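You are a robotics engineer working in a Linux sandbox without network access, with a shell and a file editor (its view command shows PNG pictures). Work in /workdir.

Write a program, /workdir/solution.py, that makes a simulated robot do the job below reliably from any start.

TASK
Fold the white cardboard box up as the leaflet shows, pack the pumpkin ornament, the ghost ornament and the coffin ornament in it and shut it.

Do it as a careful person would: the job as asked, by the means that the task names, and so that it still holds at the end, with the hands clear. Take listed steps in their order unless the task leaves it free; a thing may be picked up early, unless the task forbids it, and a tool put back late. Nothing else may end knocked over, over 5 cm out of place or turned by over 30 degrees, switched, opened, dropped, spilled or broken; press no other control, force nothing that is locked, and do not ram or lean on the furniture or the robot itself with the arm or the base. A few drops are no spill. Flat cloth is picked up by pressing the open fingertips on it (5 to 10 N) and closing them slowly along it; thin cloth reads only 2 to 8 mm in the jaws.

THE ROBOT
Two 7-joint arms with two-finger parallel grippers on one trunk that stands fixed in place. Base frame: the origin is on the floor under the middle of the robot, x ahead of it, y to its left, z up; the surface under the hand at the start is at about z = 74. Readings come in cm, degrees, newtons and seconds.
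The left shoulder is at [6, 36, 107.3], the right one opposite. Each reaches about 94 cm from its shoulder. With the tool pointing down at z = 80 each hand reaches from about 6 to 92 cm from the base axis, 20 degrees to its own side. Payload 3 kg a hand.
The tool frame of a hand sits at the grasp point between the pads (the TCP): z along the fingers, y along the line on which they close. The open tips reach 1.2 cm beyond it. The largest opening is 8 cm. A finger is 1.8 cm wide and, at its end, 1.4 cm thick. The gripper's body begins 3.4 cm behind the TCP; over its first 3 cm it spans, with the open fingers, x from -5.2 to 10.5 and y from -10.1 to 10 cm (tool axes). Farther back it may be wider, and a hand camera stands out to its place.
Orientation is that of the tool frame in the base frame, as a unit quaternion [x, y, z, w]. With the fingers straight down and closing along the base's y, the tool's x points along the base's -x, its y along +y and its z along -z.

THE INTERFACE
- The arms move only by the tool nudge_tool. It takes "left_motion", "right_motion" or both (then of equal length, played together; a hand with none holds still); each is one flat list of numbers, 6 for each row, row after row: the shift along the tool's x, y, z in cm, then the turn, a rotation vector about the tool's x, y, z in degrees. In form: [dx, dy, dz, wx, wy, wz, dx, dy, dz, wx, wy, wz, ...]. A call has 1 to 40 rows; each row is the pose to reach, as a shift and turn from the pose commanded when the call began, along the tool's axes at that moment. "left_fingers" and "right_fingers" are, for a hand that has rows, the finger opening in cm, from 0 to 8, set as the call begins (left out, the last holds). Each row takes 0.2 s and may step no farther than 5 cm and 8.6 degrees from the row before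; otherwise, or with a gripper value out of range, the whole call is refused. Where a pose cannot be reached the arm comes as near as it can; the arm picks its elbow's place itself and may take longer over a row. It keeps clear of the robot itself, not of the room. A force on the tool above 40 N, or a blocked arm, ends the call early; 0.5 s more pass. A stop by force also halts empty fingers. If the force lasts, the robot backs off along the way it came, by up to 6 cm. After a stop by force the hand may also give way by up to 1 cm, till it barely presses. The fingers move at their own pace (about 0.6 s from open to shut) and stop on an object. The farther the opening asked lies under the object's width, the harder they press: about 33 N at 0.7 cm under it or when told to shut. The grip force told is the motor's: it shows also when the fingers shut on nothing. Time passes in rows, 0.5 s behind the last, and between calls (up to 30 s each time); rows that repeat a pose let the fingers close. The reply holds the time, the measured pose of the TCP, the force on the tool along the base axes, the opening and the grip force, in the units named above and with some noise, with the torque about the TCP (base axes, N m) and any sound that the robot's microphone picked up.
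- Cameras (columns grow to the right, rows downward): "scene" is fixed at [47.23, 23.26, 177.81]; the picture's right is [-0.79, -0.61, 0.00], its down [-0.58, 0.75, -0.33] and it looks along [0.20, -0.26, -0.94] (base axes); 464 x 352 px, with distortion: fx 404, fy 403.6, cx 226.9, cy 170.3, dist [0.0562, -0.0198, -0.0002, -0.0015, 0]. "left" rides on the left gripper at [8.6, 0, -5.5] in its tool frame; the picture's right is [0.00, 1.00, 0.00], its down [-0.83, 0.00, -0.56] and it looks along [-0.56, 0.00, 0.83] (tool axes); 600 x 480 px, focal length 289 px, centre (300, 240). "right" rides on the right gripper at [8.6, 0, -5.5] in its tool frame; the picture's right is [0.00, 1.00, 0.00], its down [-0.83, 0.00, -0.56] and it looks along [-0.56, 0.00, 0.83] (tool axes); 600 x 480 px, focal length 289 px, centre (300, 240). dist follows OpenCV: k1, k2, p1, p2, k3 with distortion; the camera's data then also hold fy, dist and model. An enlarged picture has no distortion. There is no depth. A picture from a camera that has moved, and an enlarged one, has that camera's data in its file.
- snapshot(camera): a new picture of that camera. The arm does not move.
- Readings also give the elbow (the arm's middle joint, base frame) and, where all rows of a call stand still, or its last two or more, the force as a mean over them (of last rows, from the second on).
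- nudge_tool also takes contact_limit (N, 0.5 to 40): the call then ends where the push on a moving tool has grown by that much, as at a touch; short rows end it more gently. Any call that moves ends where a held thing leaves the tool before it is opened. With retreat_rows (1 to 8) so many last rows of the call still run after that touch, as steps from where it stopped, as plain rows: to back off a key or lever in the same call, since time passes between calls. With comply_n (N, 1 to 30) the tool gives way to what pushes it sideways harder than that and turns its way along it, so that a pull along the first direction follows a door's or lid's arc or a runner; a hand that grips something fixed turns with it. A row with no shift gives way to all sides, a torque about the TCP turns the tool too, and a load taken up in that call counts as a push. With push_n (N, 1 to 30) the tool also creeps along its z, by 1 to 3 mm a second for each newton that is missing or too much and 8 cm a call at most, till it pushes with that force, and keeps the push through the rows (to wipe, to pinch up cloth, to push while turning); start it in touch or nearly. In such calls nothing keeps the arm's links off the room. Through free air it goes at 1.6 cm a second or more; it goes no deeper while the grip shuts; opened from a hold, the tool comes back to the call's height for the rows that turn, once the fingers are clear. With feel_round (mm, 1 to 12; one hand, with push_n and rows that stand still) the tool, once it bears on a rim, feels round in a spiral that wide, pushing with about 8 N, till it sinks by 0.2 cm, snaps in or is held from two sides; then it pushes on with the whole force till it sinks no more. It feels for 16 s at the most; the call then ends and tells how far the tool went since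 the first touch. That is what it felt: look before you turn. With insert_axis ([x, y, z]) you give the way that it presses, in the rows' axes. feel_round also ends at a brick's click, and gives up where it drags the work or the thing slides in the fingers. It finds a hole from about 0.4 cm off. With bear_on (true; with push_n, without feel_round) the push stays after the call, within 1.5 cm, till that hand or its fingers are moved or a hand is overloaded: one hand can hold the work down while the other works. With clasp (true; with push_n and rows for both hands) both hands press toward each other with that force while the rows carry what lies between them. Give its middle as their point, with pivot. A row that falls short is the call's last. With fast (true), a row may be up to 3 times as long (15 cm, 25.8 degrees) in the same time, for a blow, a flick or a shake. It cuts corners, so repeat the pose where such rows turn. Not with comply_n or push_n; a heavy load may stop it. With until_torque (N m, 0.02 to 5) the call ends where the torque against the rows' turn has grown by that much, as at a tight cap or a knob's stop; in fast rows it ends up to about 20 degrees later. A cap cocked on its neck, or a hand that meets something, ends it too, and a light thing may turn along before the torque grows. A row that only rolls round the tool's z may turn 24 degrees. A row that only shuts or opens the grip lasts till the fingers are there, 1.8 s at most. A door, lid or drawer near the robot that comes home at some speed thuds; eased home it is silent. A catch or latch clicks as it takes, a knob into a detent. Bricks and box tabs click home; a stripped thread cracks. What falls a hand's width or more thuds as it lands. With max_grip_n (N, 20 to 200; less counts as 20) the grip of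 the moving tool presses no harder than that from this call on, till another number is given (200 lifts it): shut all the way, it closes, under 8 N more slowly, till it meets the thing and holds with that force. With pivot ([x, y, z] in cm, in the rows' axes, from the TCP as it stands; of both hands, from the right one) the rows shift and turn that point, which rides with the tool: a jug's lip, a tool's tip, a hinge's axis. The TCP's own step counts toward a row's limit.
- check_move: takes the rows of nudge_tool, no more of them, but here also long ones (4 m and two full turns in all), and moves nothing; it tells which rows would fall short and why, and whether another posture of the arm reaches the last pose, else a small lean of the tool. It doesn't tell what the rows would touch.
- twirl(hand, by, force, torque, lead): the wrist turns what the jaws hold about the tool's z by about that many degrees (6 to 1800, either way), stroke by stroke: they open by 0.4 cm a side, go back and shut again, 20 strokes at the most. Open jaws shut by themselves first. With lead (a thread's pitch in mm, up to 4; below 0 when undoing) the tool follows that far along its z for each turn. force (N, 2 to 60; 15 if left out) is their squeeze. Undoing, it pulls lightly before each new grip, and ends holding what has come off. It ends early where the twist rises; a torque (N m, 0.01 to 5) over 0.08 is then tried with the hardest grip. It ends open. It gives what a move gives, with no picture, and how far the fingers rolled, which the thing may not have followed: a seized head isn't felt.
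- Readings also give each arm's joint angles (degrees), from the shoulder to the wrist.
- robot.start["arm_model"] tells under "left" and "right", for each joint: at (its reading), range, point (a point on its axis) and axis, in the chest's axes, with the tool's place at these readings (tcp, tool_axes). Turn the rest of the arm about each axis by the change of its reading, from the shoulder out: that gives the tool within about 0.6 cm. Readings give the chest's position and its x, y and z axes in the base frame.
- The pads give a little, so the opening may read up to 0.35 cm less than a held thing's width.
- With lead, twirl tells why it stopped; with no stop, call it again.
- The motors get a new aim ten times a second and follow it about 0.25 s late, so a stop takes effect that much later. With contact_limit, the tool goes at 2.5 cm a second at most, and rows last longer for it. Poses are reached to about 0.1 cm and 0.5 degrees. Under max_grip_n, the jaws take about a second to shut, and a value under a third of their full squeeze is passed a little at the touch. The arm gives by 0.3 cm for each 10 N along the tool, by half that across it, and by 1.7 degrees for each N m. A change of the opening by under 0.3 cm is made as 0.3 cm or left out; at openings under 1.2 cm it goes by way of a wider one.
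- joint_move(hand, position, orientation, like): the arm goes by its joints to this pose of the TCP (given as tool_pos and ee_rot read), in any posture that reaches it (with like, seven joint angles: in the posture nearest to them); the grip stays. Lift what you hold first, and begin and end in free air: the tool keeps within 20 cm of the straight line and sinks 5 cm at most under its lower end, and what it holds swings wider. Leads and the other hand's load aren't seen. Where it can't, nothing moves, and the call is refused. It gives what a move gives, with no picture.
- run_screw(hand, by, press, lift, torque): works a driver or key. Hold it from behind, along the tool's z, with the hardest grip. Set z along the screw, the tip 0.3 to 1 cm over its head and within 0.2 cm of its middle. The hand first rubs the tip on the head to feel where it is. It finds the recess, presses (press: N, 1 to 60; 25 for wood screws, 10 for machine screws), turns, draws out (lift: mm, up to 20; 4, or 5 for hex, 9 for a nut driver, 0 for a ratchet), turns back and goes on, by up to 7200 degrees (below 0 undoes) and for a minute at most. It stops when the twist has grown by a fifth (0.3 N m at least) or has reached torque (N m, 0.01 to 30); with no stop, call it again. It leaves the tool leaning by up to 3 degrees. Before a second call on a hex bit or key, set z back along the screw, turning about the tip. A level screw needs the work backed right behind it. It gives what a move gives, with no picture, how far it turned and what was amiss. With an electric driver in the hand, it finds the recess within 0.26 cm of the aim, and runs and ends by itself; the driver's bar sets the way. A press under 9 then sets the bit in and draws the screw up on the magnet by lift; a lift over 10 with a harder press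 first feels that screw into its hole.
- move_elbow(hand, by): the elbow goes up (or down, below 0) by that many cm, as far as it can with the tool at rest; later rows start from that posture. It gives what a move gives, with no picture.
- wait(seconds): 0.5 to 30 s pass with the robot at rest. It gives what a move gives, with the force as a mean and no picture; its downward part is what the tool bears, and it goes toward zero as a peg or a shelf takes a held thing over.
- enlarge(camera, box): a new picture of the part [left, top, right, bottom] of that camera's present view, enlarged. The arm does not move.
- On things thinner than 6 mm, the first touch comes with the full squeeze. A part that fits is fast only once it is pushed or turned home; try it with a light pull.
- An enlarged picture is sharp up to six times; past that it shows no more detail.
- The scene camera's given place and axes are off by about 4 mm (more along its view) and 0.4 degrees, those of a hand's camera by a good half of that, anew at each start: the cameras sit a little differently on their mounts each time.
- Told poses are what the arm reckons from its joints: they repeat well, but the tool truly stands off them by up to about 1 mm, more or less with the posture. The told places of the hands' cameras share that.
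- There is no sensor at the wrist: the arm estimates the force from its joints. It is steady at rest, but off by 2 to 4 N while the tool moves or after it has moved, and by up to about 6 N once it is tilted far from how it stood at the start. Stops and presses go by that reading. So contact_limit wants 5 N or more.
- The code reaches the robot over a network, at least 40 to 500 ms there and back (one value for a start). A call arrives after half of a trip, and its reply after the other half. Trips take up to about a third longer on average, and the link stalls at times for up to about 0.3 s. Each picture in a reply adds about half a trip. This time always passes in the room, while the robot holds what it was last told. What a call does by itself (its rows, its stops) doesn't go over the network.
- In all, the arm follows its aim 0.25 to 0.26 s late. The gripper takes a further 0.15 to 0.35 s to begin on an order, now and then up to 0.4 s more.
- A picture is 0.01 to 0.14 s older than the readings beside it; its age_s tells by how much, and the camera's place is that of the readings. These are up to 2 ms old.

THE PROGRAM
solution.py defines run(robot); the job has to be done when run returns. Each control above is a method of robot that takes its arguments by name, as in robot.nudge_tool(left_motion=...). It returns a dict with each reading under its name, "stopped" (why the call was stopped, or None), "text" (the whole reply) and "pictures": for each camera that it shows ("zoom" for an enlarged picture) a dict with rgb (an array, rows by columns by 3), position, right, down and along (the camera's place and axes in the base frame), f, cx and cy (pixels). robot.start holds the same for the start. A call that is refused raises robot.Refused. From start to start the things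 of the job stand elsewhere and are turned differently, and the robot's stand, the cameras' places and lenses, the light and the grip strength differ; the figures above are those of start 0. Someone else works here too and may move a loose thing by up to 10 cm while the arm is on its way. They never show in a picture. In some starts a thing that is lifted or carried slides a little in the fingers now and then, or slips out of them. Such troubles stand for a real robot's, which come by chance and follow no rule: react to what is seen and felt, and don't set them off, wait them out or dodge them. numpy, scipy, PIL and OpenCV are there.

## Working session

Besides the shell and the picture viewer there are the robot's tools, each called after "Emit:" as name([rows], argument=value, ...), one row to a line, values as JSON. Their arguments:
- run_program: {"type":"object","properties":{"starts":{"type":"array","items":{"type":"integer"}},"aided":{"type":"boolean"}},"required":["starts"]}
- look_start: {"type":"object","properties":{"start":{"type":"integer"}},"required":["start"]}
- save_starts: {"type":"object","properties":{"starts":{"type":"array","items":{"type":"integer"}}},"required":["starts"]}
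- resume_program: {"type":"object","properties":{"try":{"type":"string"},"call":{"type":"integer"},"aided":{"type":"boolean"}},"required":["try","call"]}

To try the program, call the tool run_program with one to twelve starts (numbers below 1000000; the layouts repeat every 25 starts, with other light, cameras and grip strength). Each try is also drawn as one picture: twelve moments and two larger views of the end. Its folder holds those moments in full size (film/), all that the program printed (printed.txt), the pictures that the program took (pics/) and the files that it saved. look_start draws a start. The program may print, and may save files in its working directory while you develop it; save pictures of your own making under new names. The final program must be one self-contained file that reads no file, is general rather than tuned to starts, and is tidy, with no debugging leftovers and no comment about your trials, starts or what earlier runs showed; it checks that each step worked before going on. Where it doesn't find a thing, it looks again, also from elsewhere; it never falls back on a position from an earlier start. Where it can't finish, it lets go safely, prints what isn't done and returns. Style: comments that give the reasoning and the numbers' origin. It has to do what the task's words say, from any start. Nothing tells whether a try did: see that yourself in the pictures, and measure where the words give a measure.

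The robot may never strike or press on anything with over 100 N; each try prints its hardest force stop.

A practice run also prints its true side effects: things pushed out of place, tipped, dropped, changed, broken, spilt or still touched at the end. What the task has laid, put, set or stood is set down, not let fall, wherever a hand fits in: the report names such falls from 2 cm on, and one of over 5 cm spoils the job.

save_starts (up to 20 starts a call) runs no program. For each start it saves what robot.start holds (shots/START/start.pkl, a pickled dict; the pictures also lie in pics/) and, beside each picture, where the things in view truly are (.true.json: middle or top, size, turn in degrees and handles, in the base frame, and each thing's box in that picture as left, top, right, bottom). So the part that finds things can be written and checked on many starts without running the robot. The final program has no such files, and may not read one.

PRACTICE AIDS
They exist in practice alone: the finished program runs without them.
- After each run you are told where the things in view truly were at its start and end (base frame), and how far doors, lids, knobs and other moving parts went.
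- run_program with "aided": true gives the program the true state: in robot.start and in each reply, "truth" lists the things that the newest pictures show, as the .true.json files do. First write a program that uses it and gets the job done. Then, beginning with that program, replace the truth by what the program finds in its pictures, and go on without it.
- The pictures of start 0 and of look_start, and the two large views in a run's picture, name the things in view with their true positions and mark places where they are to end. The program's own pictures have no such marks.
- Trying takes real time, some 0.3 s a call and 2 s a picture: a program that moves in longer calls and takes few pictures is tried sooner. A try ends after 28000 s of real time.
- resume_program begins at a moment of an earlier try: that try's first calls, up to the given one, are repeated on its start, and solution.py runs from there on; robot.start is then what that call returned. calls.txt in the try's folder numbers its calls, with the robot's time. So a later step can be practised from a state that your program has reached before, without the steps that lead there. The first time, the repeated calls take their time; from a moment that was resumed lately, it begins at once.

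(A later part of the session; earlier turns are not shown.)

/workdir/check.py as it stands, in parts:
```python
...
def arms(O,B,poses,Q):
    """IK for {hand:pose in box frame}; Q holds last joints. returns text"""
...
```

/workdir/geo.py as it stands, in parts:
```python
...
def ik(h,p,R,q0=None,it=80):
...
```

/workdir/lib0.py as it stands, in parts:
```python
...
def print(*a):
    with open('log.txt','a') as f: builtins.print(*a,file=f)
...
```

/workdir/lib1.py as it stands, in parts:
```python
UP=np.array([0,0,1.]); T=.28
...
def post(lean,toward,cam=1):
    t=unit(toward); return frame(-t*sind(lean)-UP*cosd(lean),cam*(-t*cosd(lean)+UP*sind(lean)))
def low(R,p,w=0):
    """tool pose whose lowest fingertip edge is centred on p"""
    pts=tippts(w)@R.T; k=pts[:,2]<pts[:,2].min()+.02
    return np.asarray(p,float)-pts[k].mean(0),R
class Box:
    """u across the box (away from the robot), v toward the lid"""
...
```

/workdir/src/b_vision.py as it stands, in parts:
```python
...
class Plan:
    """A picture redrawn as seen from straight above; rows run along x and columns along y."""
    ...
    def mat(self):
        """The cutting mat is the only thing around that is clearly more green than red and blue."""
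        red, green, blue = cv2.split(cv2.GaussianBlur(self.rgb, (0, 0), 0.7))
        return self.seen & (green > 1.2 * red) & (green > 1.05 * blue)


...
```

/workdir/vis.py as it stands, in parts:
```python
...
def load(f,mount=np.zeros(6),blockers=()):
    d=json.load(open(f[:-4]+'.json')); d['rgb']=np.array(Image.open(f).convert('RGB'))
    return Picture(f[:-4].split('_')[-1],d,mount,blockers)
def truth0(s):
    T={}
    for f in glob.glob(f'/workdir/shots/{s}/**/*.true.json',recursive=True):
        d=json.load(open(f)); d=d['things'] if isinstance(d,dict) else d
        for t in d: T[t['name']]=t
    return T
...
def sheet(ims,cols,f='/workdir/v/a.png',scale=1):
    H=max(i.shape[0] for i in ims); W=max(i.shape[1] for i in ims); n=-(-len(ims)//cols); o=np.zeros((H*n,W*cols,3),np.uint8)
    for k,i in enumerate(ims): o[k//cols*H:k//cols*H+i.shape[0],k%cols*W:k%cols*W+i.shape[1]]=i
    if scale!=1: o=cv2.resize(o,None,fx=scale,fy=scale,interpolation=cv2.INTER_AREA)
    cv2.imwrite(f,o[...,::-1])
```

```bash
cd /workdir; cat geo.py; cat check.py
```

```text
from lib0 import unit,rot,frame,DOWN,np,Ro,pickle
T=0.28
def mir(P): return [(-x,y) for x,y in P][::-1]
def sym(P): return P+mir(P)
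SIDE=[(7.65,-7.88),(12.55,-7.88),(12.55,7.88),(7.65,7.88)]
FEAR=[(8.0,-7.88),(8.0,-13.8),(11.37,-13.8),(12.36,-11.82),(12.36,-7.88)]
BEAR=[(8.0,7.88),(12.36,7.88),(12.36,11.45),(11.37,13.43),(8.0,13.43)]
WING=[(7.29,13.7),(8.04,13.85),(8.85,14.38),(9.72,15.3),(10.53,16.6),(11.31,18.17),(11.31,26.03),(7.29,27.62)]
# name: parent, pivot, axis, outline
PANELS={'base':(None,None,None,sym([(7.65,-8.15),(7.65,8.15)])),
 'RS':('base',(7.65,0),(0,-1),SIDE),'LS':('base',(-7.65,0),(0,1),mir(SIDE)),
 'rfe':('RS',(0,-7.88),(-1,0),FEAR),'lfe':('LS',(0,-7.88),(-1,0),mir(FEAR)),
 'rbe':('RS',(0,7.88),(1,0),BEAR),'lbe':('LS',(0,7.88),(1,0),mir(BEAR)),
 'FW':('base',(0,-8.15),(-1,0),sym([(7.8,-13.06),(7.8,-8.15)])),
 'top':('FW',(0,-13.06),(-1,0),sym([(7.4,-13.7),(7.4,-13.06)])),
 'IW':('top',(0,-13.7),(-1,0),sym([(7.09,-18.45),(7.4,-13.7)])),
 'BW':('base',(0,8.15),(1,0),sym([(7.65,8.15),(7.65,13.06)])),
 'lid':('BW',(0,13.06),(1,0),sym([(7.29,13.06),(7.29,28.28)])),
 'rw':('lid',(7.29,0),(0,-1),WING),'lw':('lid',(-7.29,0),(0,1),mir(WING)),
 'flap':('lid',(0,28.28),(1,0),sym([(6.71,28.28),(5.55,32.38)]))}
def panel_tf(A):
    out={}
    for n,(par,pv,ax,_) in PANELS.items():
        if par is None: out[n]=(np.eye(3),np.zeros(3)); continue
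        R=rot([*ax,0],A.get(n,0)); p=np.array([*pv,T/2]); Rp,tp=out[par]
        out[n]=(Rp@R,Rp@(p-R@p)+tp)
    return out
def panel_pts(A):
    tf=panel_tf(A)
    return {n:np.array([(x,y,z) for z in (0,T) for x,y in PANELS[n][3]])@tf[n][0].T+tf[n][1] for n in PANELS}
def boxp(x,y,z): return np.array([(a,b,c) for a in x for b in y for c in z],float)
def hand_parts(w):
    P={}
    for s,n in ((1,'+'),(-1,'-')):
        P['tip'+n]=boxp((-.9,.9),(s*w/2,s*(w/2+1.38)),(-.65,1.18))
        P['fin'+n]=np.vstack([boxp((-.92,.92),(s*w/2,s*(w/2+1.5)),(-.65,)),boxp((-1.05,1.05),(s*w/2,s*(w/2+2.5)),(-2.3,-3.4))])
    P['body']=np.vstack([boxp((-1.7,1.7),(-9.3,9.3),(-3.4,)),boxp((-2.1,2.1),(-10.2,10.2),(-4.4,)),boxp((-2.6,2.6),(-9.6,9.6),(-10.5,)),boxp((-3.2,3.2),(-2,2),(-9.5,-10.5))])
    P['block']=boxp((-5.2,-2),(-1.8,1.8),(-8.1,-4.5))
    P['cam']=boxp((-1.25,1.25),(-1.25,1.25),(-1.25,1.25))@rot([0,1,0],-34).T+[9.1,0,-6.6]
    P['stalk']=np.vstack([boxp((2.6,),(-.5,.5),(-10,-9)),boxp((8.5,),(-.5,.5),(-7.8,-6.8))])
    a=np.arange(8)*np.pi/4
    P['l7']=np.array([(4.6*np.cos(t),4.6*np.sin(t),z) for t in a for z in (-10.8,-17)])
    return P
AM=pickle.load(open('/workdir/shots/0/start.pkl','rb'))['arm_model']
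def fk(h,q,full=False):
    m=AM[h]; R=np.eye(3); t=np.zeros(3); pts=[];axs=[]
    for i in range(7):
        p=np.array(m['point'][i])+[0,0,107.3]; a=np.array(m['axis'][i])
        pts.append(R@p+t); axs.append(R@a)
        Q=rot(a,q[i]-m['at'][i]); t=R@(p-Q@p)+t; R=R@Q
    p=R@(np.array(m['tcp'])+[0,0,107.3])+t; U,_,V=np.linalg.svd(np.array(m['tool_axes']).T); Rt=R@U@V
    return (p,Rt,np.array(pts),np.array(axs)) if full else (p,Rt)
def ik(h,p,R,q0=None,it=80):
    m=AM[h]; q=np.array(m['at'] if q0 is None else q0,float); lo,hi=np.array(m['range']).T
    for k in range(it):
        pc,Rc,pts,axs=fk(h,q,True)
        e=np.r_[p-pc,20*Ro.from_matrix(R@Rc.T).as_rotvec()]
        if np.linalg.norm(e)<.02: break
        J=np.vstack([np.cross(axs,pc-pts).T,20*axs.T])
        d=np.degrees(J.T@np.linalg.solve(J@J.T+4*np.eye(6),e)); d*=min(1,15/np.abs(d).max())
        q=np.clip(q+d,lo,hi)
    return q,np.linalg.norm(e)
def arm_caps(h,q):
    p,R,pts,axs=fk(h,q,True); E,Wc=pts[3],pts[4]; f=unit(axs[4]); f=f*np.sign(f@(Wc-E)); a6=unit(axs[5])*(1 if h=='right' else -1)
    o=Wc-38.4*f; top=p-R[:,2]*20.7
    return {'fore':(o,o+f*13,6),'plate':(Wc-f*17+a6*6.5,Wc+a6*7.2,3.2),'wrist':(Wc-a6*1,Wc+a6*5.5,5),'l6':(top+R[:,2]*3,top-R[:,2]*4,4.8),'upper':(pts[0],E,6.5)}
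from geo import *
from scipy.spatial import ConvexHull
from scipy.optimize import nnls
import cv2
def cdist(A,B):
    """distance between convex hulls (0 if they overlap)"""
    lb=np.linalg.norm(np.maximum(0,np.maximum(A.min(0)-B.max(0),B.min(0)-A.max(0))))
    if lb>4: return lb
    c=A.mean(0); M=np.zeros((5,len(A)+len(B))); M[:3]=np.vstack([A-c,c-B]).T; M[3,:len(A)]=1e3; M[4,len(A):]=1e3
    x,_=nnls(M,[0,0,0,1e3,1e3],maxiter=2000); return np.linalg.norm(M[:3]@x)
def placed(pose,w): return {n:P@pose[1].T+pose[0] for n,P in hand_parts(w).items()}
def segd(a,b,c,d):
    t=np.linspace(0,1,12)[:,None]; return np.linalg.norm((a+(b-a)*t)[:,None]-(c+(d-c)*t)[None],axis=2).min()
def clear(hands,A,lim=.5):
    """hands: {name:(pose in box frame,w)}; returns list of (dist,what) below lim"""
    PP=panel_pts(A); H={k:placed(*v) for k,v in hands.items()}; out=[]
    for k,parts in H.items():
        for n,P in parts.items():
            if P[:,2].min()<lim: out.append((P[:,2].min(),f'{k}.{n}|mat'))
            for m,Q in PP.items():
                d=cdist(P,Q)
                if d<lim: out.append((d,f'{k}.{n}|{m}'))
    if len(H)==2:
        a,b=H
        for n,P in H[a].items():
            for m,Q in H[b].items():
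                d=cdist(P,Q)
                if d<max(lim,1): out.append((d,f'{a}.{n}|{b}.{m}'))
    return out
def arms(O,B,poses,Q):
    """IK for {hand:pose in box frame}; Q holds last joints. returns text"""
    t='';C={}
    for h,(p,R) in poses.items():
        q,e=ik(h,O+B@p,B@R,Q.get(h)); Q[h]=q; lo,hi=np.array(AM[h]['range']).T; mg=np.minimum(q-lo,hi-q); mg[3]=min(mg[3],q[3]-27)
        t+=f'{h[0]}:'+(f'FAIL{e:.1f}' if e>.1 else 'ok')+f'(j{mg.argmin()+1}:{mg.min():.0f}) '; C[h]=arm_caps(h,q)
    if len(C)==2:
        d=min((segd(a[0],a[1],b[0],b[1])-a[2]-b[2],n+'|'+m) for n,a in C['left'].items() for m,b in C['right'].items()); t+=f'arm {d[0]:.1f} {d[1]}'
    return t
def fmt(c): return ' '.join(f'{n}:{d:.1f}' for d,n in sorted(c))
def draw(hands,A,az=30,el=25,size=420,span=40,c=(0,0,5)):
    v=np.array([np.cos(np.radians(el))*np.sin(np.radians(az)),-np.cos(np.radians(el))*np.cos(np.radians(az)),np.sin(np.radians(el))]); r=unit(np.cross([0,0,1],v)); u=np.cross(v,r)
    im=np.full((size,size,3),255,np.uint8); zb=np.full((size,size),-1e9); items=[(P,(200,190,150)) for P in panel_pts(A).values()]
    for i,(k,hv) in enumerate(hands.items()): items+=[(P,((120,160,255),(255,130,130))[i]) for P in placed(*hv).values()]
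    for P,col in items:
        h=ConvexHull(P); S=np.c_[((P-c)@r/span+.5)*size,(.5-(P-c)@u/span)*size,(P-c)@v]
        for s,eq in zip(h.simplices,h.equations):
            if eq[:3]@v<1e-3: continue
            m=np.zeros((size,size),np.uint8); cv2.fillConvexPoly(m,np.int32(S[s,:2]*16),1,shift=4); ys,xs=np.nonzero(m)
            co=np.linalg.lstsq(np.c_[S[s,:2],np.ones(3)],S[s,2],rcond=None)[0]; z=np.clip(co[0]*xs+co[1]*ys+co[2],S[s,2].min(),S[s,2].max()); k=z>zb[ys,xs]
            zb[ys[k],xs[k]]=z[k]; im[ys[k],xs[k]]=np.array(col)*(.6+.4*eq[:3]@unit(v+u*.8+r*.4))
    return im
```

View /workdir/start0/pics/000_scene.png

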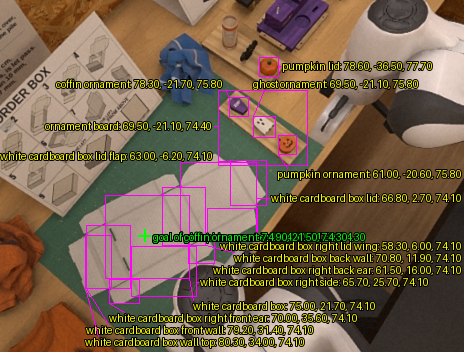

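```bash
cd /workdir && ls runs | tail -30 && ls runs/048_start0 runs/048_start0/film runs/046_start0/pics; cat runs/048_start0/log.txt | cut -c1-220; cat runs/046_start0/log.txt | cut -c1-200; ls v | head -50
```

```text
019_start13
020_start0
021_start0
022_start0
023_start0
024_start0
025_start0
026_start0
027_start0
028_start0
029_start0
030_start0
031_start0
032_start0
033_start0
034_start0
035_start0
036_start0
037_start0
038_start0
039_start0
040_start0
041_start0
042_start0
043_start0
044_start0
045_start0
046_start0
047_start0
048_start0
runs/048_start0:
calls.txt
cmds.jsonl
film
film.png
log.txt
printed.txt
solution.py

runs/048_start0/film:
00_541s.png
01_541s.png
02_578s.png
03_578s.png
04_578s.png
05_578s.png
06_609s.png
07_609s.png
08_609s.png
09_609s.png
10_609s.png
11_609s.png
[213] start t542 box[63.1,20.0,74.1]y-180t0 RS=89 rw=89 lw=94 flap=63 BW=87 lid=65 top=82
(np.float64(5.010817793052189), np.float64(11.370637291774006), np.float64(23.170495256487122), np.float64(2.721684130672425)) (np.float64(3.769808292443037), np.float64(8.155765726408955), np.float64(38.17049525648716),
[216] die [85.1, 69.9, 97.8] t550 F[-1.3  2.9  1.8] e[-0.   0.1  0.1] flap=98 BW=85 lid=70
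[217] tuck 160 [85.6, 76.3, 101.0] t552 F[1.4 2.6 2.1] e[0.  0.1 0.1] flap=101 lid=76
[218] tuck 164 [86.1, 80.1, 100.8] t553 F[-0.6  2.3  1.3] e[0.  0.1 0.1] box[63.1,20.0,74.2]y-180t0 lw=93 BW=86 lid=80
[219] tuck 167 [86.5, 82.8, 99.5] t555 F[-0.3  0.6  0.5] e[0.  0.2 0.1] box[63.1,20.0,74.2]y-180t1 flap=100 lid=83
[220] open [86.3, 81.3, 91.8] t556 F[ 1.5 -2.7  1.3] e[ 0.  -0.   0.1] box[63.1,20.0,74.1]y-180t0 flap=92 lid=81
[221] down [87.3, 90.7, 88.6] t559 F[ 1.3 -2.4  0.8] e[-0.1  0.   0.1] flap=89 BW=87 lid=91
[222] home [87.6, 94.9, 84.8] t563 F[ 0.9 -2.5  2.6] e[-0.1  0.   0.1] flap=85 lid=95
[223] B off [87.6, 94.9, 84.9] t565 
[224] F off [87.6, 94.9, 84.9] t566 box[63.1,20.0,74.2]y-180t0
[226] end [87.6, 94.9, 84.9] t578 
[227] end [87.6, 94.9, 84.9] t609 
[164] start t423 box[62.2,28.4,74.2]y180t0 RS=89 LS=89 lw=94 flap=63 FW=90 top=82 IW=98
[168] pushed z74.08 bite0.45 lag0.34 t433 F[-7.9 -1.8  1.4] e[-0.3  0.  -0. ] 
[169] lifted t437 F[-10.1  -2.7   1.6] e[-0.4  0.  -0.1] rw=40
[170] off t439 F[-0.9 -0.5 -1.1] e[-0.  0. -0.] rw=15
[172] bent t448 F[1.6 0.8 5.5] e[0.2 0.1 0.4] rw=158
[173] held t453 F[1.5 0.9 5.1] e[0.2 0.1 0.4] 
[174] rest t456 F[-1.6 -0.6  0.8] e[-0. -0.  0.] rw=93
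[179] free t466 box[62.2,28.5,74.2]y180t0
[186] shifted t481 box[63.0,20.0,74.2]y-180t0
[192] bear d0.41 F14 off[-0.05  0.2   0.08] t493 F[ 0.9  1.3 12.4] e[0.2 0.2 0.5] box[63.0,20.0,74.1]y-180t0
[195] pinched t499 F[ 2.7 -0.7  0.8] e[ 0. -0.  0.] box[63.0,19.9,74.1]y-180t0 rw=88 flap=62
[196] raised t505 F[-0.5 -0.9  0.5] e[ 0.  -0.1  0. ] box[63.0,20.0,74.2]y180t0 rw=89 BW=63 lid=3
[199] let go t510 F[-0.4 -1.4 -0.1] e[-0.  -0.   0.1] box[63.1,20.0,74.1]y-180t0 BW=23 FW=90 lid=-0
[203] up t526 F[-0.5 -1.4  0.6] e[ 0. -0.  0.] box[63.1,20.0,74.2]y-180t0 flap=63 BW=90 lid=19
[204] lid (90, 40, 6, 35) t529 F[-0.9 -1.8  3.2] e[ 0.  -0.1  0.1] box[63.1,20.0,74.1]y-180t0 lid=39
[205] lid (90, 50, 3, 30) t531 F[-1.  -1.1  4.2] e[ 0.  -0.1  0.2] lid=46
[206] lid (90, 58, 1.5, 28) t532 F[-0.4 -2.4  6.3] e[ 0.  -0.   0.3] lid=50
[211] bear d0.96 F17 off[ 0.03 -0.21  0.04] t540 F[-0.4 -1.  17.3] e[ 0.3 -0.   1. ] BW=87 lid=65
[213] F off t542 FW=90
[215] tuck (64, 80) t547 F[ 0.8 -0.5  1.9] e[-0.   0.   0.1] lid=72
[216] tuck (68, 104) t550 F[-0.9  3.1  1.4] e[0.  0.2 0.1] flap=85 BW=86 lid=78
[217] tuck (73, 104) t552 F[0.7 0.7 0.4] e[-0.   0.   0.1] flap=64 BW=87 lid=66
[218] tuck (77.5, 100) t554 F[-3.  -3.   9.6] e[-0.  -0.1  0.4] 
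[219] in t557 
[221] down t562 F[ 0.  -0.2  2.3] e[-0.1  0.   0. ] box[63.1,20.1,74.1]y-180t0 flap=116 BW=86
[222] home t565 F[1.7 0.6 1. ] e[-0.  0.  0.] flap=108
[223] B off t567 box[63.1,19.9,74.1]y-180t0 flap=89 BW=83
[224] F off t569 box[63.1,20.0,74.1]y-180t0 flap=72 BW=76 lid=58
[226] end t581 box[63.1,21.4,74.2]y180t0 BW=56 lid=47
a.png
b.pngls: cannot access 'runs/046_start0/pics': No such file or directory
```

```bash
cd /workdir && cat > t2.py <<'EOF'
from check import *
import vis
exec(open('lib0.py').read().split('class Rig')[0]); 
def tippts(w): return np.array([[x,s*(w/2+y),1.18] for x in (-.9,.9) for s in (-1,1) for y in (0,1.38)])
exec(open('lib1.py').read().split('def truebox')[0])
for s in range(25):
    T_=vis.truth0(s); b=T_['white cardboard box']; bx=Box(b['centre'],b['yaw']); r=-bx.v*bx.m; 
    st=pickle.load(open(f'shots/{s}/start.pkl','rb'))
    o=f"{s} {b['centre']} y{b['yaw']:.0f} sh{np.round(st['chest position'],1)} brd{T_['ornament board']['centre']}"
    H=low(post(45,r),bx.O+r*11.8+UP*.28); q,e=ik('right',*H); o+=f' hold e{e:.1f} j4 {q[3]:.0f}'
    for su in (-1,1):
        P=low(post(30,-r),bx.O+r*6.5+bx.u*su*14.9); Q={}
        t=arms(np.zeros(3),np.eye(3),{'left':P,'right':H},Q); o+=f' | x{P[0][0]:.0f} '+t.split('r:')[0]+t.split('arm')[1][:5]
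    print(o)
EOF
python3 t2.py
```

```text
0 [75.0, 21.7, 74.1] y157 sh[ -0.    0.  107.3] brd[69.5, -21.1, 74.4] hold e0.0 j4 76 | x59 l:ok(j4:57)  9.2  | x86 l:FAIL4.8(j4:3)  8.2 
1 [73.7, 24.5, 74.1] y161 sh[  0.    0.  107.3] brd[69.0, -20.7, 74.4] hold e0.0 j4 73 | x57 l:ok(j4:53)  9.2  | x86 l:FAIL3.5(j4:4)  9.7 
2 [69.1, 23.2, 74.1] y-180 sh[ -0.   -0.  107.3] brd[66.6, -19.9, 74.4] hold e0.0 j4 73 | x54 l:ok(j4:45)  9.5  | x84 l:ok(j4:15)  13.0
3 [72.1, 22.9, 74.1] y167 sh[ -0.   -0.  107.3] brd[66.7, -19.9, 74.4] hold e0.0 j4 76 | x56 l:ok(j4:49)  9.3  | x85 l:FAIL2.4(j4:5)  11.0
4 [71.7, 18.3, 74.1] y173 sh[  0.   -0.  107.3] brd[68.6, -20.4, 74.4] hold e0.0 j4 80 | x56 l:ok(j4:51)  10.2 | x86 l:FAIL2.6(j4:4)  11.7
5 [69.8, 8.2, 74.1] y-169 sh[  0.    0.  107.3] brd[66.7, -30.6, 74.4] hold e0.0 j4 76 | x56 l:ok(j6:40)  14.7 | x86 l:FAIL1.6(j4:6)  13.8
6 [69.9, 18.0, 74.1] y-175 sh[ -0.   -0.  107.3] brd[69.6, -20.1, 74.4] hold e0.0 j4 73 | x56 l:ok(j6:48)  10.9 | x85 l:FAIL0.3(j4:-0)  13.4
7 [67.4, 16.0, 74.1] y-173 sh[  0.   -0.  107.3] brd[69.4, -21.1, 74.4] hold e0.0 j4 80 | x53 l:ok(j6:43)  10.9 | x83 l:ok(j4:25)  12.5
8 [66.5, 21.2, 74.1] y166 sh[  0.   -0.  107.3] brd[66.2, -20.7, 74.4] hold e0.0 j4 91 | x50 l:ok(j4:40)  8.8  | x79 l:ok(j4:27)  10.3
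9 [70.4, 23.5, 74.1] y171 sh[  0.   -0.  107.3] brd[72.9, -22.0, 74.4] hold e0.0 j4 77 | x55 l:ok(j4:46)  9.2  | x84 l:FAIL0.8(j4:-0)  11.7
10 [74.2, 13.9, 74.1] y156 sh[ -0.    0.  107.3] brd[72.7, -23.1, 74.4] hold e0.0 j4 88 | x58 l:ok(j4:58)  10.0 | x85 l:FAIL5.8(j4:3)  7.1 
11 [67.1, 22.7, 74.1] y174 sh[ -0.    0.  107.3] brd[66.7, -19.8, 74.4] hold e0.0 j4 84 | x52 l:ok(j4:41)  8.9  | x81 l:ok(j4:27)  12.0
12 [73.1, 16.3, 74.1] y151 sh[ -0.    0.  107.3] brd[70.8, -23.0, 74.4] hold e0.0 j4 87 | x57 l:ok(j4:56)  9.5  | x83 l:FAIL4.4(j4:2)  5.6 
13 [71.7, 7.2, 74.1] y1 sh[ -0.    0.  107.3] brd[69.2, -18.1, 74.4] hold e0.0 j4 84 | x57 l:ok(j7:47)  13.8 | x87 l:FAIL4.5(j4:1)  12.5
14 [65.5, 20.1, 74.1] y170 sh[  0.    0.  107.3] brd[72.4, -20.0, 74.4] hold e0.0 j4 93 | x50 l:ok(j4:39)  9.0  | x79 l:ok(j2:31)  10.9Traceback (most recent call last):
  File "/workdir/t2.py", line 9, in <module>
    o=f"{s} {b['centre']} y{b['yaw']:.0f} sh{np.round(st['chest position'],1)} brd{T_['ornament board']['centre']}"
                                                                                   ~~^^^^^^^^^^^^^^^^^^
KeyError: 'ornament board'
```

```bash
cd /workdir && cut -c1-170 runs/038_start0/log.txt; python3 - <<'EOF'
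import vis,json
T=vis.truth0(0)
for k in ('white cardboard box','pumpkin ornament','ghost ornament','coffin ornament','ornament board'): print(json.dumps(T[k])[:700])
print(list(T))
EOF
```

```text
[80] start t220 box[61.8,21.5,74.1]y-180t0 rbe=91 lbe=89 rfe=91 lfe=89 RS=85 LS=80
[86] ears down t234 F[-3.6  0.8 11.3] e[ 0.1 -0.1  0.5] box[62.1,21.6,74.2]y180t0 RS=86 LS=84
[87] drawn t235 F[-1.8 -0.8  8.9] e[ 0.1 -0.   0.3] box[62.2,21.6,74.2]y180t0 RS=92 LS=92
[93] bear d1.78 F23 off[-0.08 -0.16 -0.35] t246 F[-3.4 -1.5 23.3] e[0.2 0.1 1.4] box[62.2,21.6,74.1]y180t0
[94] squared t247 
[99] pushed z74.02 bite0.42 lag0.22 t258 F[0.3 5.8 2.7] e[0.1 0.2 0.1] 
[100] lifted t262 F[1.4 6.5 2.4] e[0.1 0.3 0.2] box[62.2,21.5,74.1]y180t0 top=31 IW=15
[101] off t264 F[ 0.4 -2.1  0.5] e[-0.  -0.1 -0. ] top=11 IW=1
[104] sweep t272 F[0.7 2.1 0.5] e[ 0.  -0.   0.1] FW=11 top=26 IW=10
[105] sweep t276 F[ 0.   0.3 -0.2] e[ 0.  -0.   0.1] FW=70 top=22 IW=5
[106] sweep t278 F[ 1.6  1.3 -1.7] e[0.  0.  0.1] FW=90
[108] over t286 F[-1.1  5.3  4.7] e[0.1 0.2 0.3] box[62.3,21.5,74.1]y180t0 lfe=92 top=64 IW=11
[109] rest t288 F[-1.8 -2.2 -0.1] e[-0.  -0.   0.1] lfe=90 FW=51 top=32 IW=3
[111] die (3.6, 6.4, 36) t297 F[0.6 4.1 0.9] e[0.  0.  0.1] FW=90 top=62 IW=9
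[112] die (3.1, 6.2, 36) t298 F[ 1.  -0.7  2. ] e[ 0.  -0.2  0.1] FW=87 top=67
[113] die (3.3, 5.52, 32) t300 F[ 0.6 -2.4  4.2] e[-0.  -0.1  0.1] top=77 IW=10
STOP stopped in row 4 (left hand): the held thing left the tool; 
[119] rolled t309 F[-0.2 -4.5  3.3] e[ 0.1 -0.  -0.1] box[62.2,21.8,74.1]y-180t0 rfe=90 RS=90 LS=90 FW=89 top=96 IW=64
[121] shut w0.93 t312 F[ 1.2 -1.5  3.5] e[ 0.1  0.1 -0. ] box[62.2,21.4,74.2]y-180t0 RS=89 LS=89 FW=90 top=75 IW=105
heard: click, click
[123] pressed t317 F[-5.4 -1.  26.1] e[0.2 0.1 1. ] top=81 IW=100
[124] opened t319 F[-0.9 -1.7 -0.1] e[0.2 0.1 1. ] box[62.3,21.4,74.2]y-180t0 IW=98
[125] seated t321 F[ 0.8 -1.3  1. ] e[ 0.1  0.  -0.2] box[62.2,21.4,74.2]y-180t0 top=82
[131] shifted t337 box[62.1,28.3,74.2]y-180t0
[135] end t344 
[141] bear d1.37 F26 off[-0.03  0.02 -0.01] t356 F[ 0.6 -4.6 26.4] e[ 0.3 -0.1  1.4] 
[146] pushed z74.03 bite0.45 lag0.31 t368 F[-1.5 -4.3  0.6] e[ 0.  -0.3  0.1] 
[147] lifted t372 F[-2.7 -9.3  4.2] e[ 0.  -0.4  0.1] box[62.1,28.4,74.2]y-180t0 flap=43
[148] off t374 F[1.2 0.4 0.5] e[0. 0. 0.] flap=17
[151] flap t382 F[-0.8 -3.8 -0.7] e[ 0.  -0.   0.1] flap=48
[152] bent t388 F[-0.7 -1.   2.1] e[ 0.  -0.   0.1] flap=161
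[154] rest t397 F[-1.7 -1.2 -0.4] e[ 0. -0.  0.] flap=95
[158] pushed z74.03 bite0.45 lag0.38 t405 F[7.7 1.3 0.4] e[ 0.4 -0.   0.3] box[62.2,28.4,74.2]y-180t0 lw=3
[159] lifted t408 F[ 6.6 -0.2  0.7] e[ 0.3 -0.1  0.2] box[62.2,28.4,74.2]y180t0 lw=44
[160] off t410 F[-0.4 -0.3  1.1] e[-0.1 -0.   0. ] lw=18
[162] bent t419 F[-0.4  0.7  4.4] e[-0.   0.1  0.4] lw=149
[163] held t425 F[-0.6  0.6  3.7] e[-0.   0.1  0.4] lw=150
[164] rest t428 F[-1.5  0.3  0.6] e[-0.   0.   0.1] lw=88
SHORT ['right hand out of reach, approached as far as the arm can: row 2 (row 2: the arm would meet the other arm; short by 1.6 cm and 0.0 degrees)']
[166]  t=430.6 | l p[62.01 10.9  75.75] e[ 0.29 -0.09  1.36] 0.6d F[-2.4 -2.3 27.4] w0.0 | r p[67.32  5.76 89.98] e[18.91  0.07 13.55] 0.2d F[-0.3 -0.1 -0.3] w0.0
{"name": "white cardboard box", "centre": [75.0, 21.7, 74.1], "size": [15.3, 16.3, 0.3], "yaw": 157.0, "tilt": 0, "foot_top_z": [74.0, 74.3], "box": [227, 238, 353, 330]}
{"name": "pumpkin ornament", "centre": [61.0, -20.6, 75.8], "size": [5.1, 4.8, 1.8], "yaw": -94.0, "tilt": 0, "foot_top_z": [74.9, 76.7]}
{"name": "ghost ornament", "centre": [69.5, -21.1, 75.8], "size": [4.2, 5.4, 1.8], "yaw": -94.0, "tilt": 0, "foot_top_z": [74.9, 76.7], "box": [0, 255, 23, 290]}
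{"name": "coffin ornament", "centre": [78.3, -21.7, 75.8], "size": [3.8, 5.4, 1.8], "yaw": -94.0, "tilt": 0, "foot_top_z": [74.9, 76.7], "box": [10, 297, 47, 327]}
{"name": "ornament board", "centre": [69.5, -21.1, 74.4], "size": [8.0, 26.0, 0.9], "yaw": -94.0, "tilt": 0, "foot_top_z": [74.0, 74.9], "box": [0, 202, 70, 325]}
['white cardboard box', 'pumpkin ornament', 'white cardboard box inside', 'ghost ornament', 'coffin ornament', 'white cardboard box right back ear', 'white cardboard box right side', 'white cardboard box right lid wing', 'white cardboard box lid flap', 'ornament board', 'white cardboard box right front ear', 'white cardboard box back wall', 'white cardboard box lid', 'white cardboard box front wall', 'pumpkin lid', 'white cardboard box wall top']
```

```bash
cd /workdir && sed -i "s/ sh{np.round(st\['chest position'\],1)} brd{T_\['ornament board'\]\['centre'\]}//; s/for s in range(25)/for s in range(15,25)/" t2.py && python3 t2.py; python3 - <<'EOF'
import vis,json
T=vis.truth0(0)
print(json.dumps(T['white cardboard box inside'])[:500])
for s in range(25):
    T=vis.truth0(s); print(s,[(k[:3],T[k]['centre'][:2],T[k]['yaw']) for k in ('pumpkin ornament','ghost ornament','coffin ornament') if k in T])
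EOF
```

```text
15 [65.0, 12.5, 74.1] y157 hold e0.0 j4 103 | x49 l:ok(j4:42)  10.3 | x76 l:ok(j4:17)  7.7 
16 [68.6, 11.3, 74.1] y147 hold e0.0 j4 97 | x52 l:ok(j4:50)  10.4 | x77 l:FAIL2.5(j4:4)  5.9 
17 [64.8, 13.8, 74.1] y-149 hold e0.0 j4 49 | x55 l:ok(j6:19)  10.9 | x81 l:ok(j7:21)  13.0
18 [62.2, 15.0, 74.1] y180 hold e0.0 j4 99 | x47 l:ok(j4:41)  9.6  | x77 l:ok(j2:37)  10.7
19 [69.5, 10.4, 74.1] y146 hold e0.0 j4 97 | x53 l:ok(j4:52)  10.5 | x78 l:FAIL3.3(j4:2)  5.4 
20 [68.1, 6.0, 74.1] y43 hold e3.3 j4 20 | x62 l:ok(j7:0)  8.4  | x84 l:ok(j7:1)  15.2
21 [62.7, 15.2, 74.1] y159 hold e0.0 j4 102 | x46 l:ok(j4:37)  9.7  | x74 l:ok(j2:33)  7.8 
22 [71.0, 11.6, 74.1] y18 hold e0.0 j4 54 | x59 l:ok(j6:38)  13.2 | x87 l:FAIL0.8(j4:-0)  14.9
23 [70.9, 19.7, 74.1] y-174 hold e0.0 j4 65 | x57 l:ok(j6:49)  10.9 | x86 l:FAIL0.7(j4:-0)  13.8
24 [65.1, 20.4, 74.1] y164 hold e0.0 j4 94 | x49 l:ok(j4:38)  8.9  | x78 l:ok(j2:31)  9.6 
{"name": "white cardboard box inside", "top": [74.9, 21.5, 74.3], "size": [12.6, 12.6], "yaw": 157.0}
0 [('pum', [61.0, -20.6], -94.0), ('gho', [69.5, -21.1], -94.0), ('cof', [78.3, -21.7], -94.0)]
1 [('pum', [60.8, -23.4], -72.0), ('gho', [69.0, -20.7], -72.0), ('cof', [77.4, -18.0], -72.0)]
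2 [('pum', [58.4, -17.4], -107.0), ('gho', [66.6, -19.9], -107.0), ('cof', [75.0, -22.4], -107.0)]
3 [('pum', [58.2, -18.2], -101.0), ('gho', [66.7, -19.9], -101.0), ('cof', [75.3, -21.6], -101.0)]
4 [('pum', [60.1, -21.8], -80.0), ('gho', [68.6, -20.4], -80.0), ('cof', [77.2, -19.0], -80.0)]
5 [('pum', [58.3, -28.8], -103.0), ('gho', [66.7, -30.6], -103.0), ('cof', [75.3, -32.6], -103.0)]
6 [('pum', [61.1, -19.3], -95.0), ('gho', [69.6, -20.1], -95.0), ('cof', [78.4, -20.9], -95.0)]
7 [('pum', [60.8, -21.4], -88.0), ('gho', [69.4, -21.1], -88.0), ('cof', [78.2, -20.8], -88.0)]
8 [('pum', [57.8, -22.3], -79.0), ('gho', [66.2, -20.7], -79.0), ('cof', [74.9, -19.1], -79.0)]
9 [('pum', [64.4, -22.5], -87.0), ('gho', [72.9, -22.0], -87.0), ('cof', [81.7, -21.5], -87.0)]
10 [('pum', [64.1, -22.3], -95.0), ('gho', [72.7, -23.1], -95.0), ('cof', [81.4, -23.8], -95.0)]
11 [('pum', [58.1, -20.1], -88.0), ('gho', [66.7, -19.8], -88.0), ('cof', [75.5, -19.5], -88.0)]
12 [('pum', [62.3, -21.7], -99.0), ('gho', [70.8, -23.0], -99.0), ('cof', [79.4, -24.4], -99.0)]
13 [('pum', [60.6, -19.1], -83.0), ('gho', [69.2, -18.1], -83.0), ('cof', [77.9, -17.0], -83.0)]
14 [('pum', [63.8, -20.9], -84.0), ('gho', [72.4, -20.0], -84.0), ('cof', [81.1, -19.1], -84.0)]
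15 [('pum', [60.4, -24.2], -86.0), ('gho', [69.0, -23.6], -86.0), ('cof', [77.8, -23.0], -86.0)]
16 [('pum', [81.3, -22.3], 97.0), ('gho', [72.8, -23.3], 97.0), ('cof', [64.0, -24.3], 97.0)]
17 [('pum', [78.5, -32.6], 77.0), ('gho', [70.1, -30.7], 77.0), ('cof', [61.6, -28.8], 77.0)]
18 [('pum', [58.7, -28.8], -82.0), ('gho', [67.2, -27.6], -82.0), ('cof', [75.9, -26.5], -82.0)]
19 [('pum', [55.3, -29.2], -79.0), ('gho', [63.7, -27.6], -79.0), ('cof', [72.3, -25.9], -79.0)]
20 [('pum', [78.6, -20.7], 91.0), ('gho', [70.0, -20.9], 91.0), ('cof', [61.2, -21.0], 91.0)]
21 [('pum', [58.3, -27.6], -72.0), ('gho', [66.5, -24.9], -72.0), ('cof', [74.9, -22.2], -72.0)]
22 [('pum', [64.0, -24.3], -68.0), ('gho', [72.0, -21.2], -68.0), ('cof', [80.2, -17.9], -68.0)]
23 [('pum', [59.5, -18.3], -104.0), ('gho', [67.9, -20.4], -104.0), ('cof', [76.4, -22.5], -104.0)]
24 [('pum', [58.2, -24.9], -91.0), ('gho', [66.8, -25.0], -91.0), ('cof', [75.6, -25.1], -91.0)]
```

```bash
cd /workdir && cat > t3.py <<'EOF'
from vis import *
ims=[]
for s in (0,5,9,13,16,19):
    T=truth0(s); c=np.array(T['ghost ornament']['centre'])
    for cam in ('right','scene'):
        p=load(f'shots/{s}/pics/000_{cam}.png'); pl=Plan(p,(c[0]-15,c[0]+15),(c[1]-7,c[1]+7),76.7,10)
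        ims.append(np.uint8(pl.rgb[::-1,::-1]))
sheet(ims,6,scale=1.3)
for s in range(25):
    p=load(f'shots/{s}/pics/000_scene.png'); pl=Plan(p,(30,115),(-50,60),74,4); m=pl.mat()
    m=ndimage.binary_opening(m,np.ones((3,3))); lab,_=ndimage.label(m); rows=m.sum(1)>24; cols=m.sum(0)>24
    print(s,pl.x[rows,0][[0,-1]],pl.y[0,cols][[0,-1]],end=' | ')
EOF
python3 t3.py
```

```text
0 [52.75 97.25] [-26.75  41.75] | 1 [52.5 97. ] [-26.25  42.  ] | 2 [52.25 96.25] [-26.5  41.5] | 3 [52.75 97.75] [-27.    42.25] | 4 [52.25 94.25] [-26.5   42.75] | 5 [52.25 96.5 ] [-36.5   31.75] | 6 [53.25 98.  ] [-26.25  42.75] | 7 [52.75 94.5 ] [-27.  42.] | 8 [52.5 98. ] [-26.    43.25] | 9 [53.25 98.  ] [-26.75  42.25] | 10 [53.25 98.  ] [-25.25  43.5 ] | 11 [53. 98.] [-27.    42.25] | 12 [53. 97.] [-20.5  43. ] | 13 [52.75 97.25] [-26.5   41.75] | 14 [51.5 95. ] [-26.  42.] | 15 [53.75 99.  ] [-26.75  42.25] | 16 [52.75 94.5 ] [-19.75  38.5 ] | 17 [53.   97.25] [-36.75  31.75] | 18 [52.25 97.25] [-31.75  37.  ] | 19 [52.5  93.75] [-31.75  36.5 ] | 20 [52.   96.75] [-26.5   42.25] | 21 [52.25 97.  ] [-31.    37.75] | 22 [52.5 97. ] [-27.25  41.25] | 23 [52.5  97.25] [-26.25  43.  ] | 24 [53.25 98.25] [-26.75  42.  ] | 
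```

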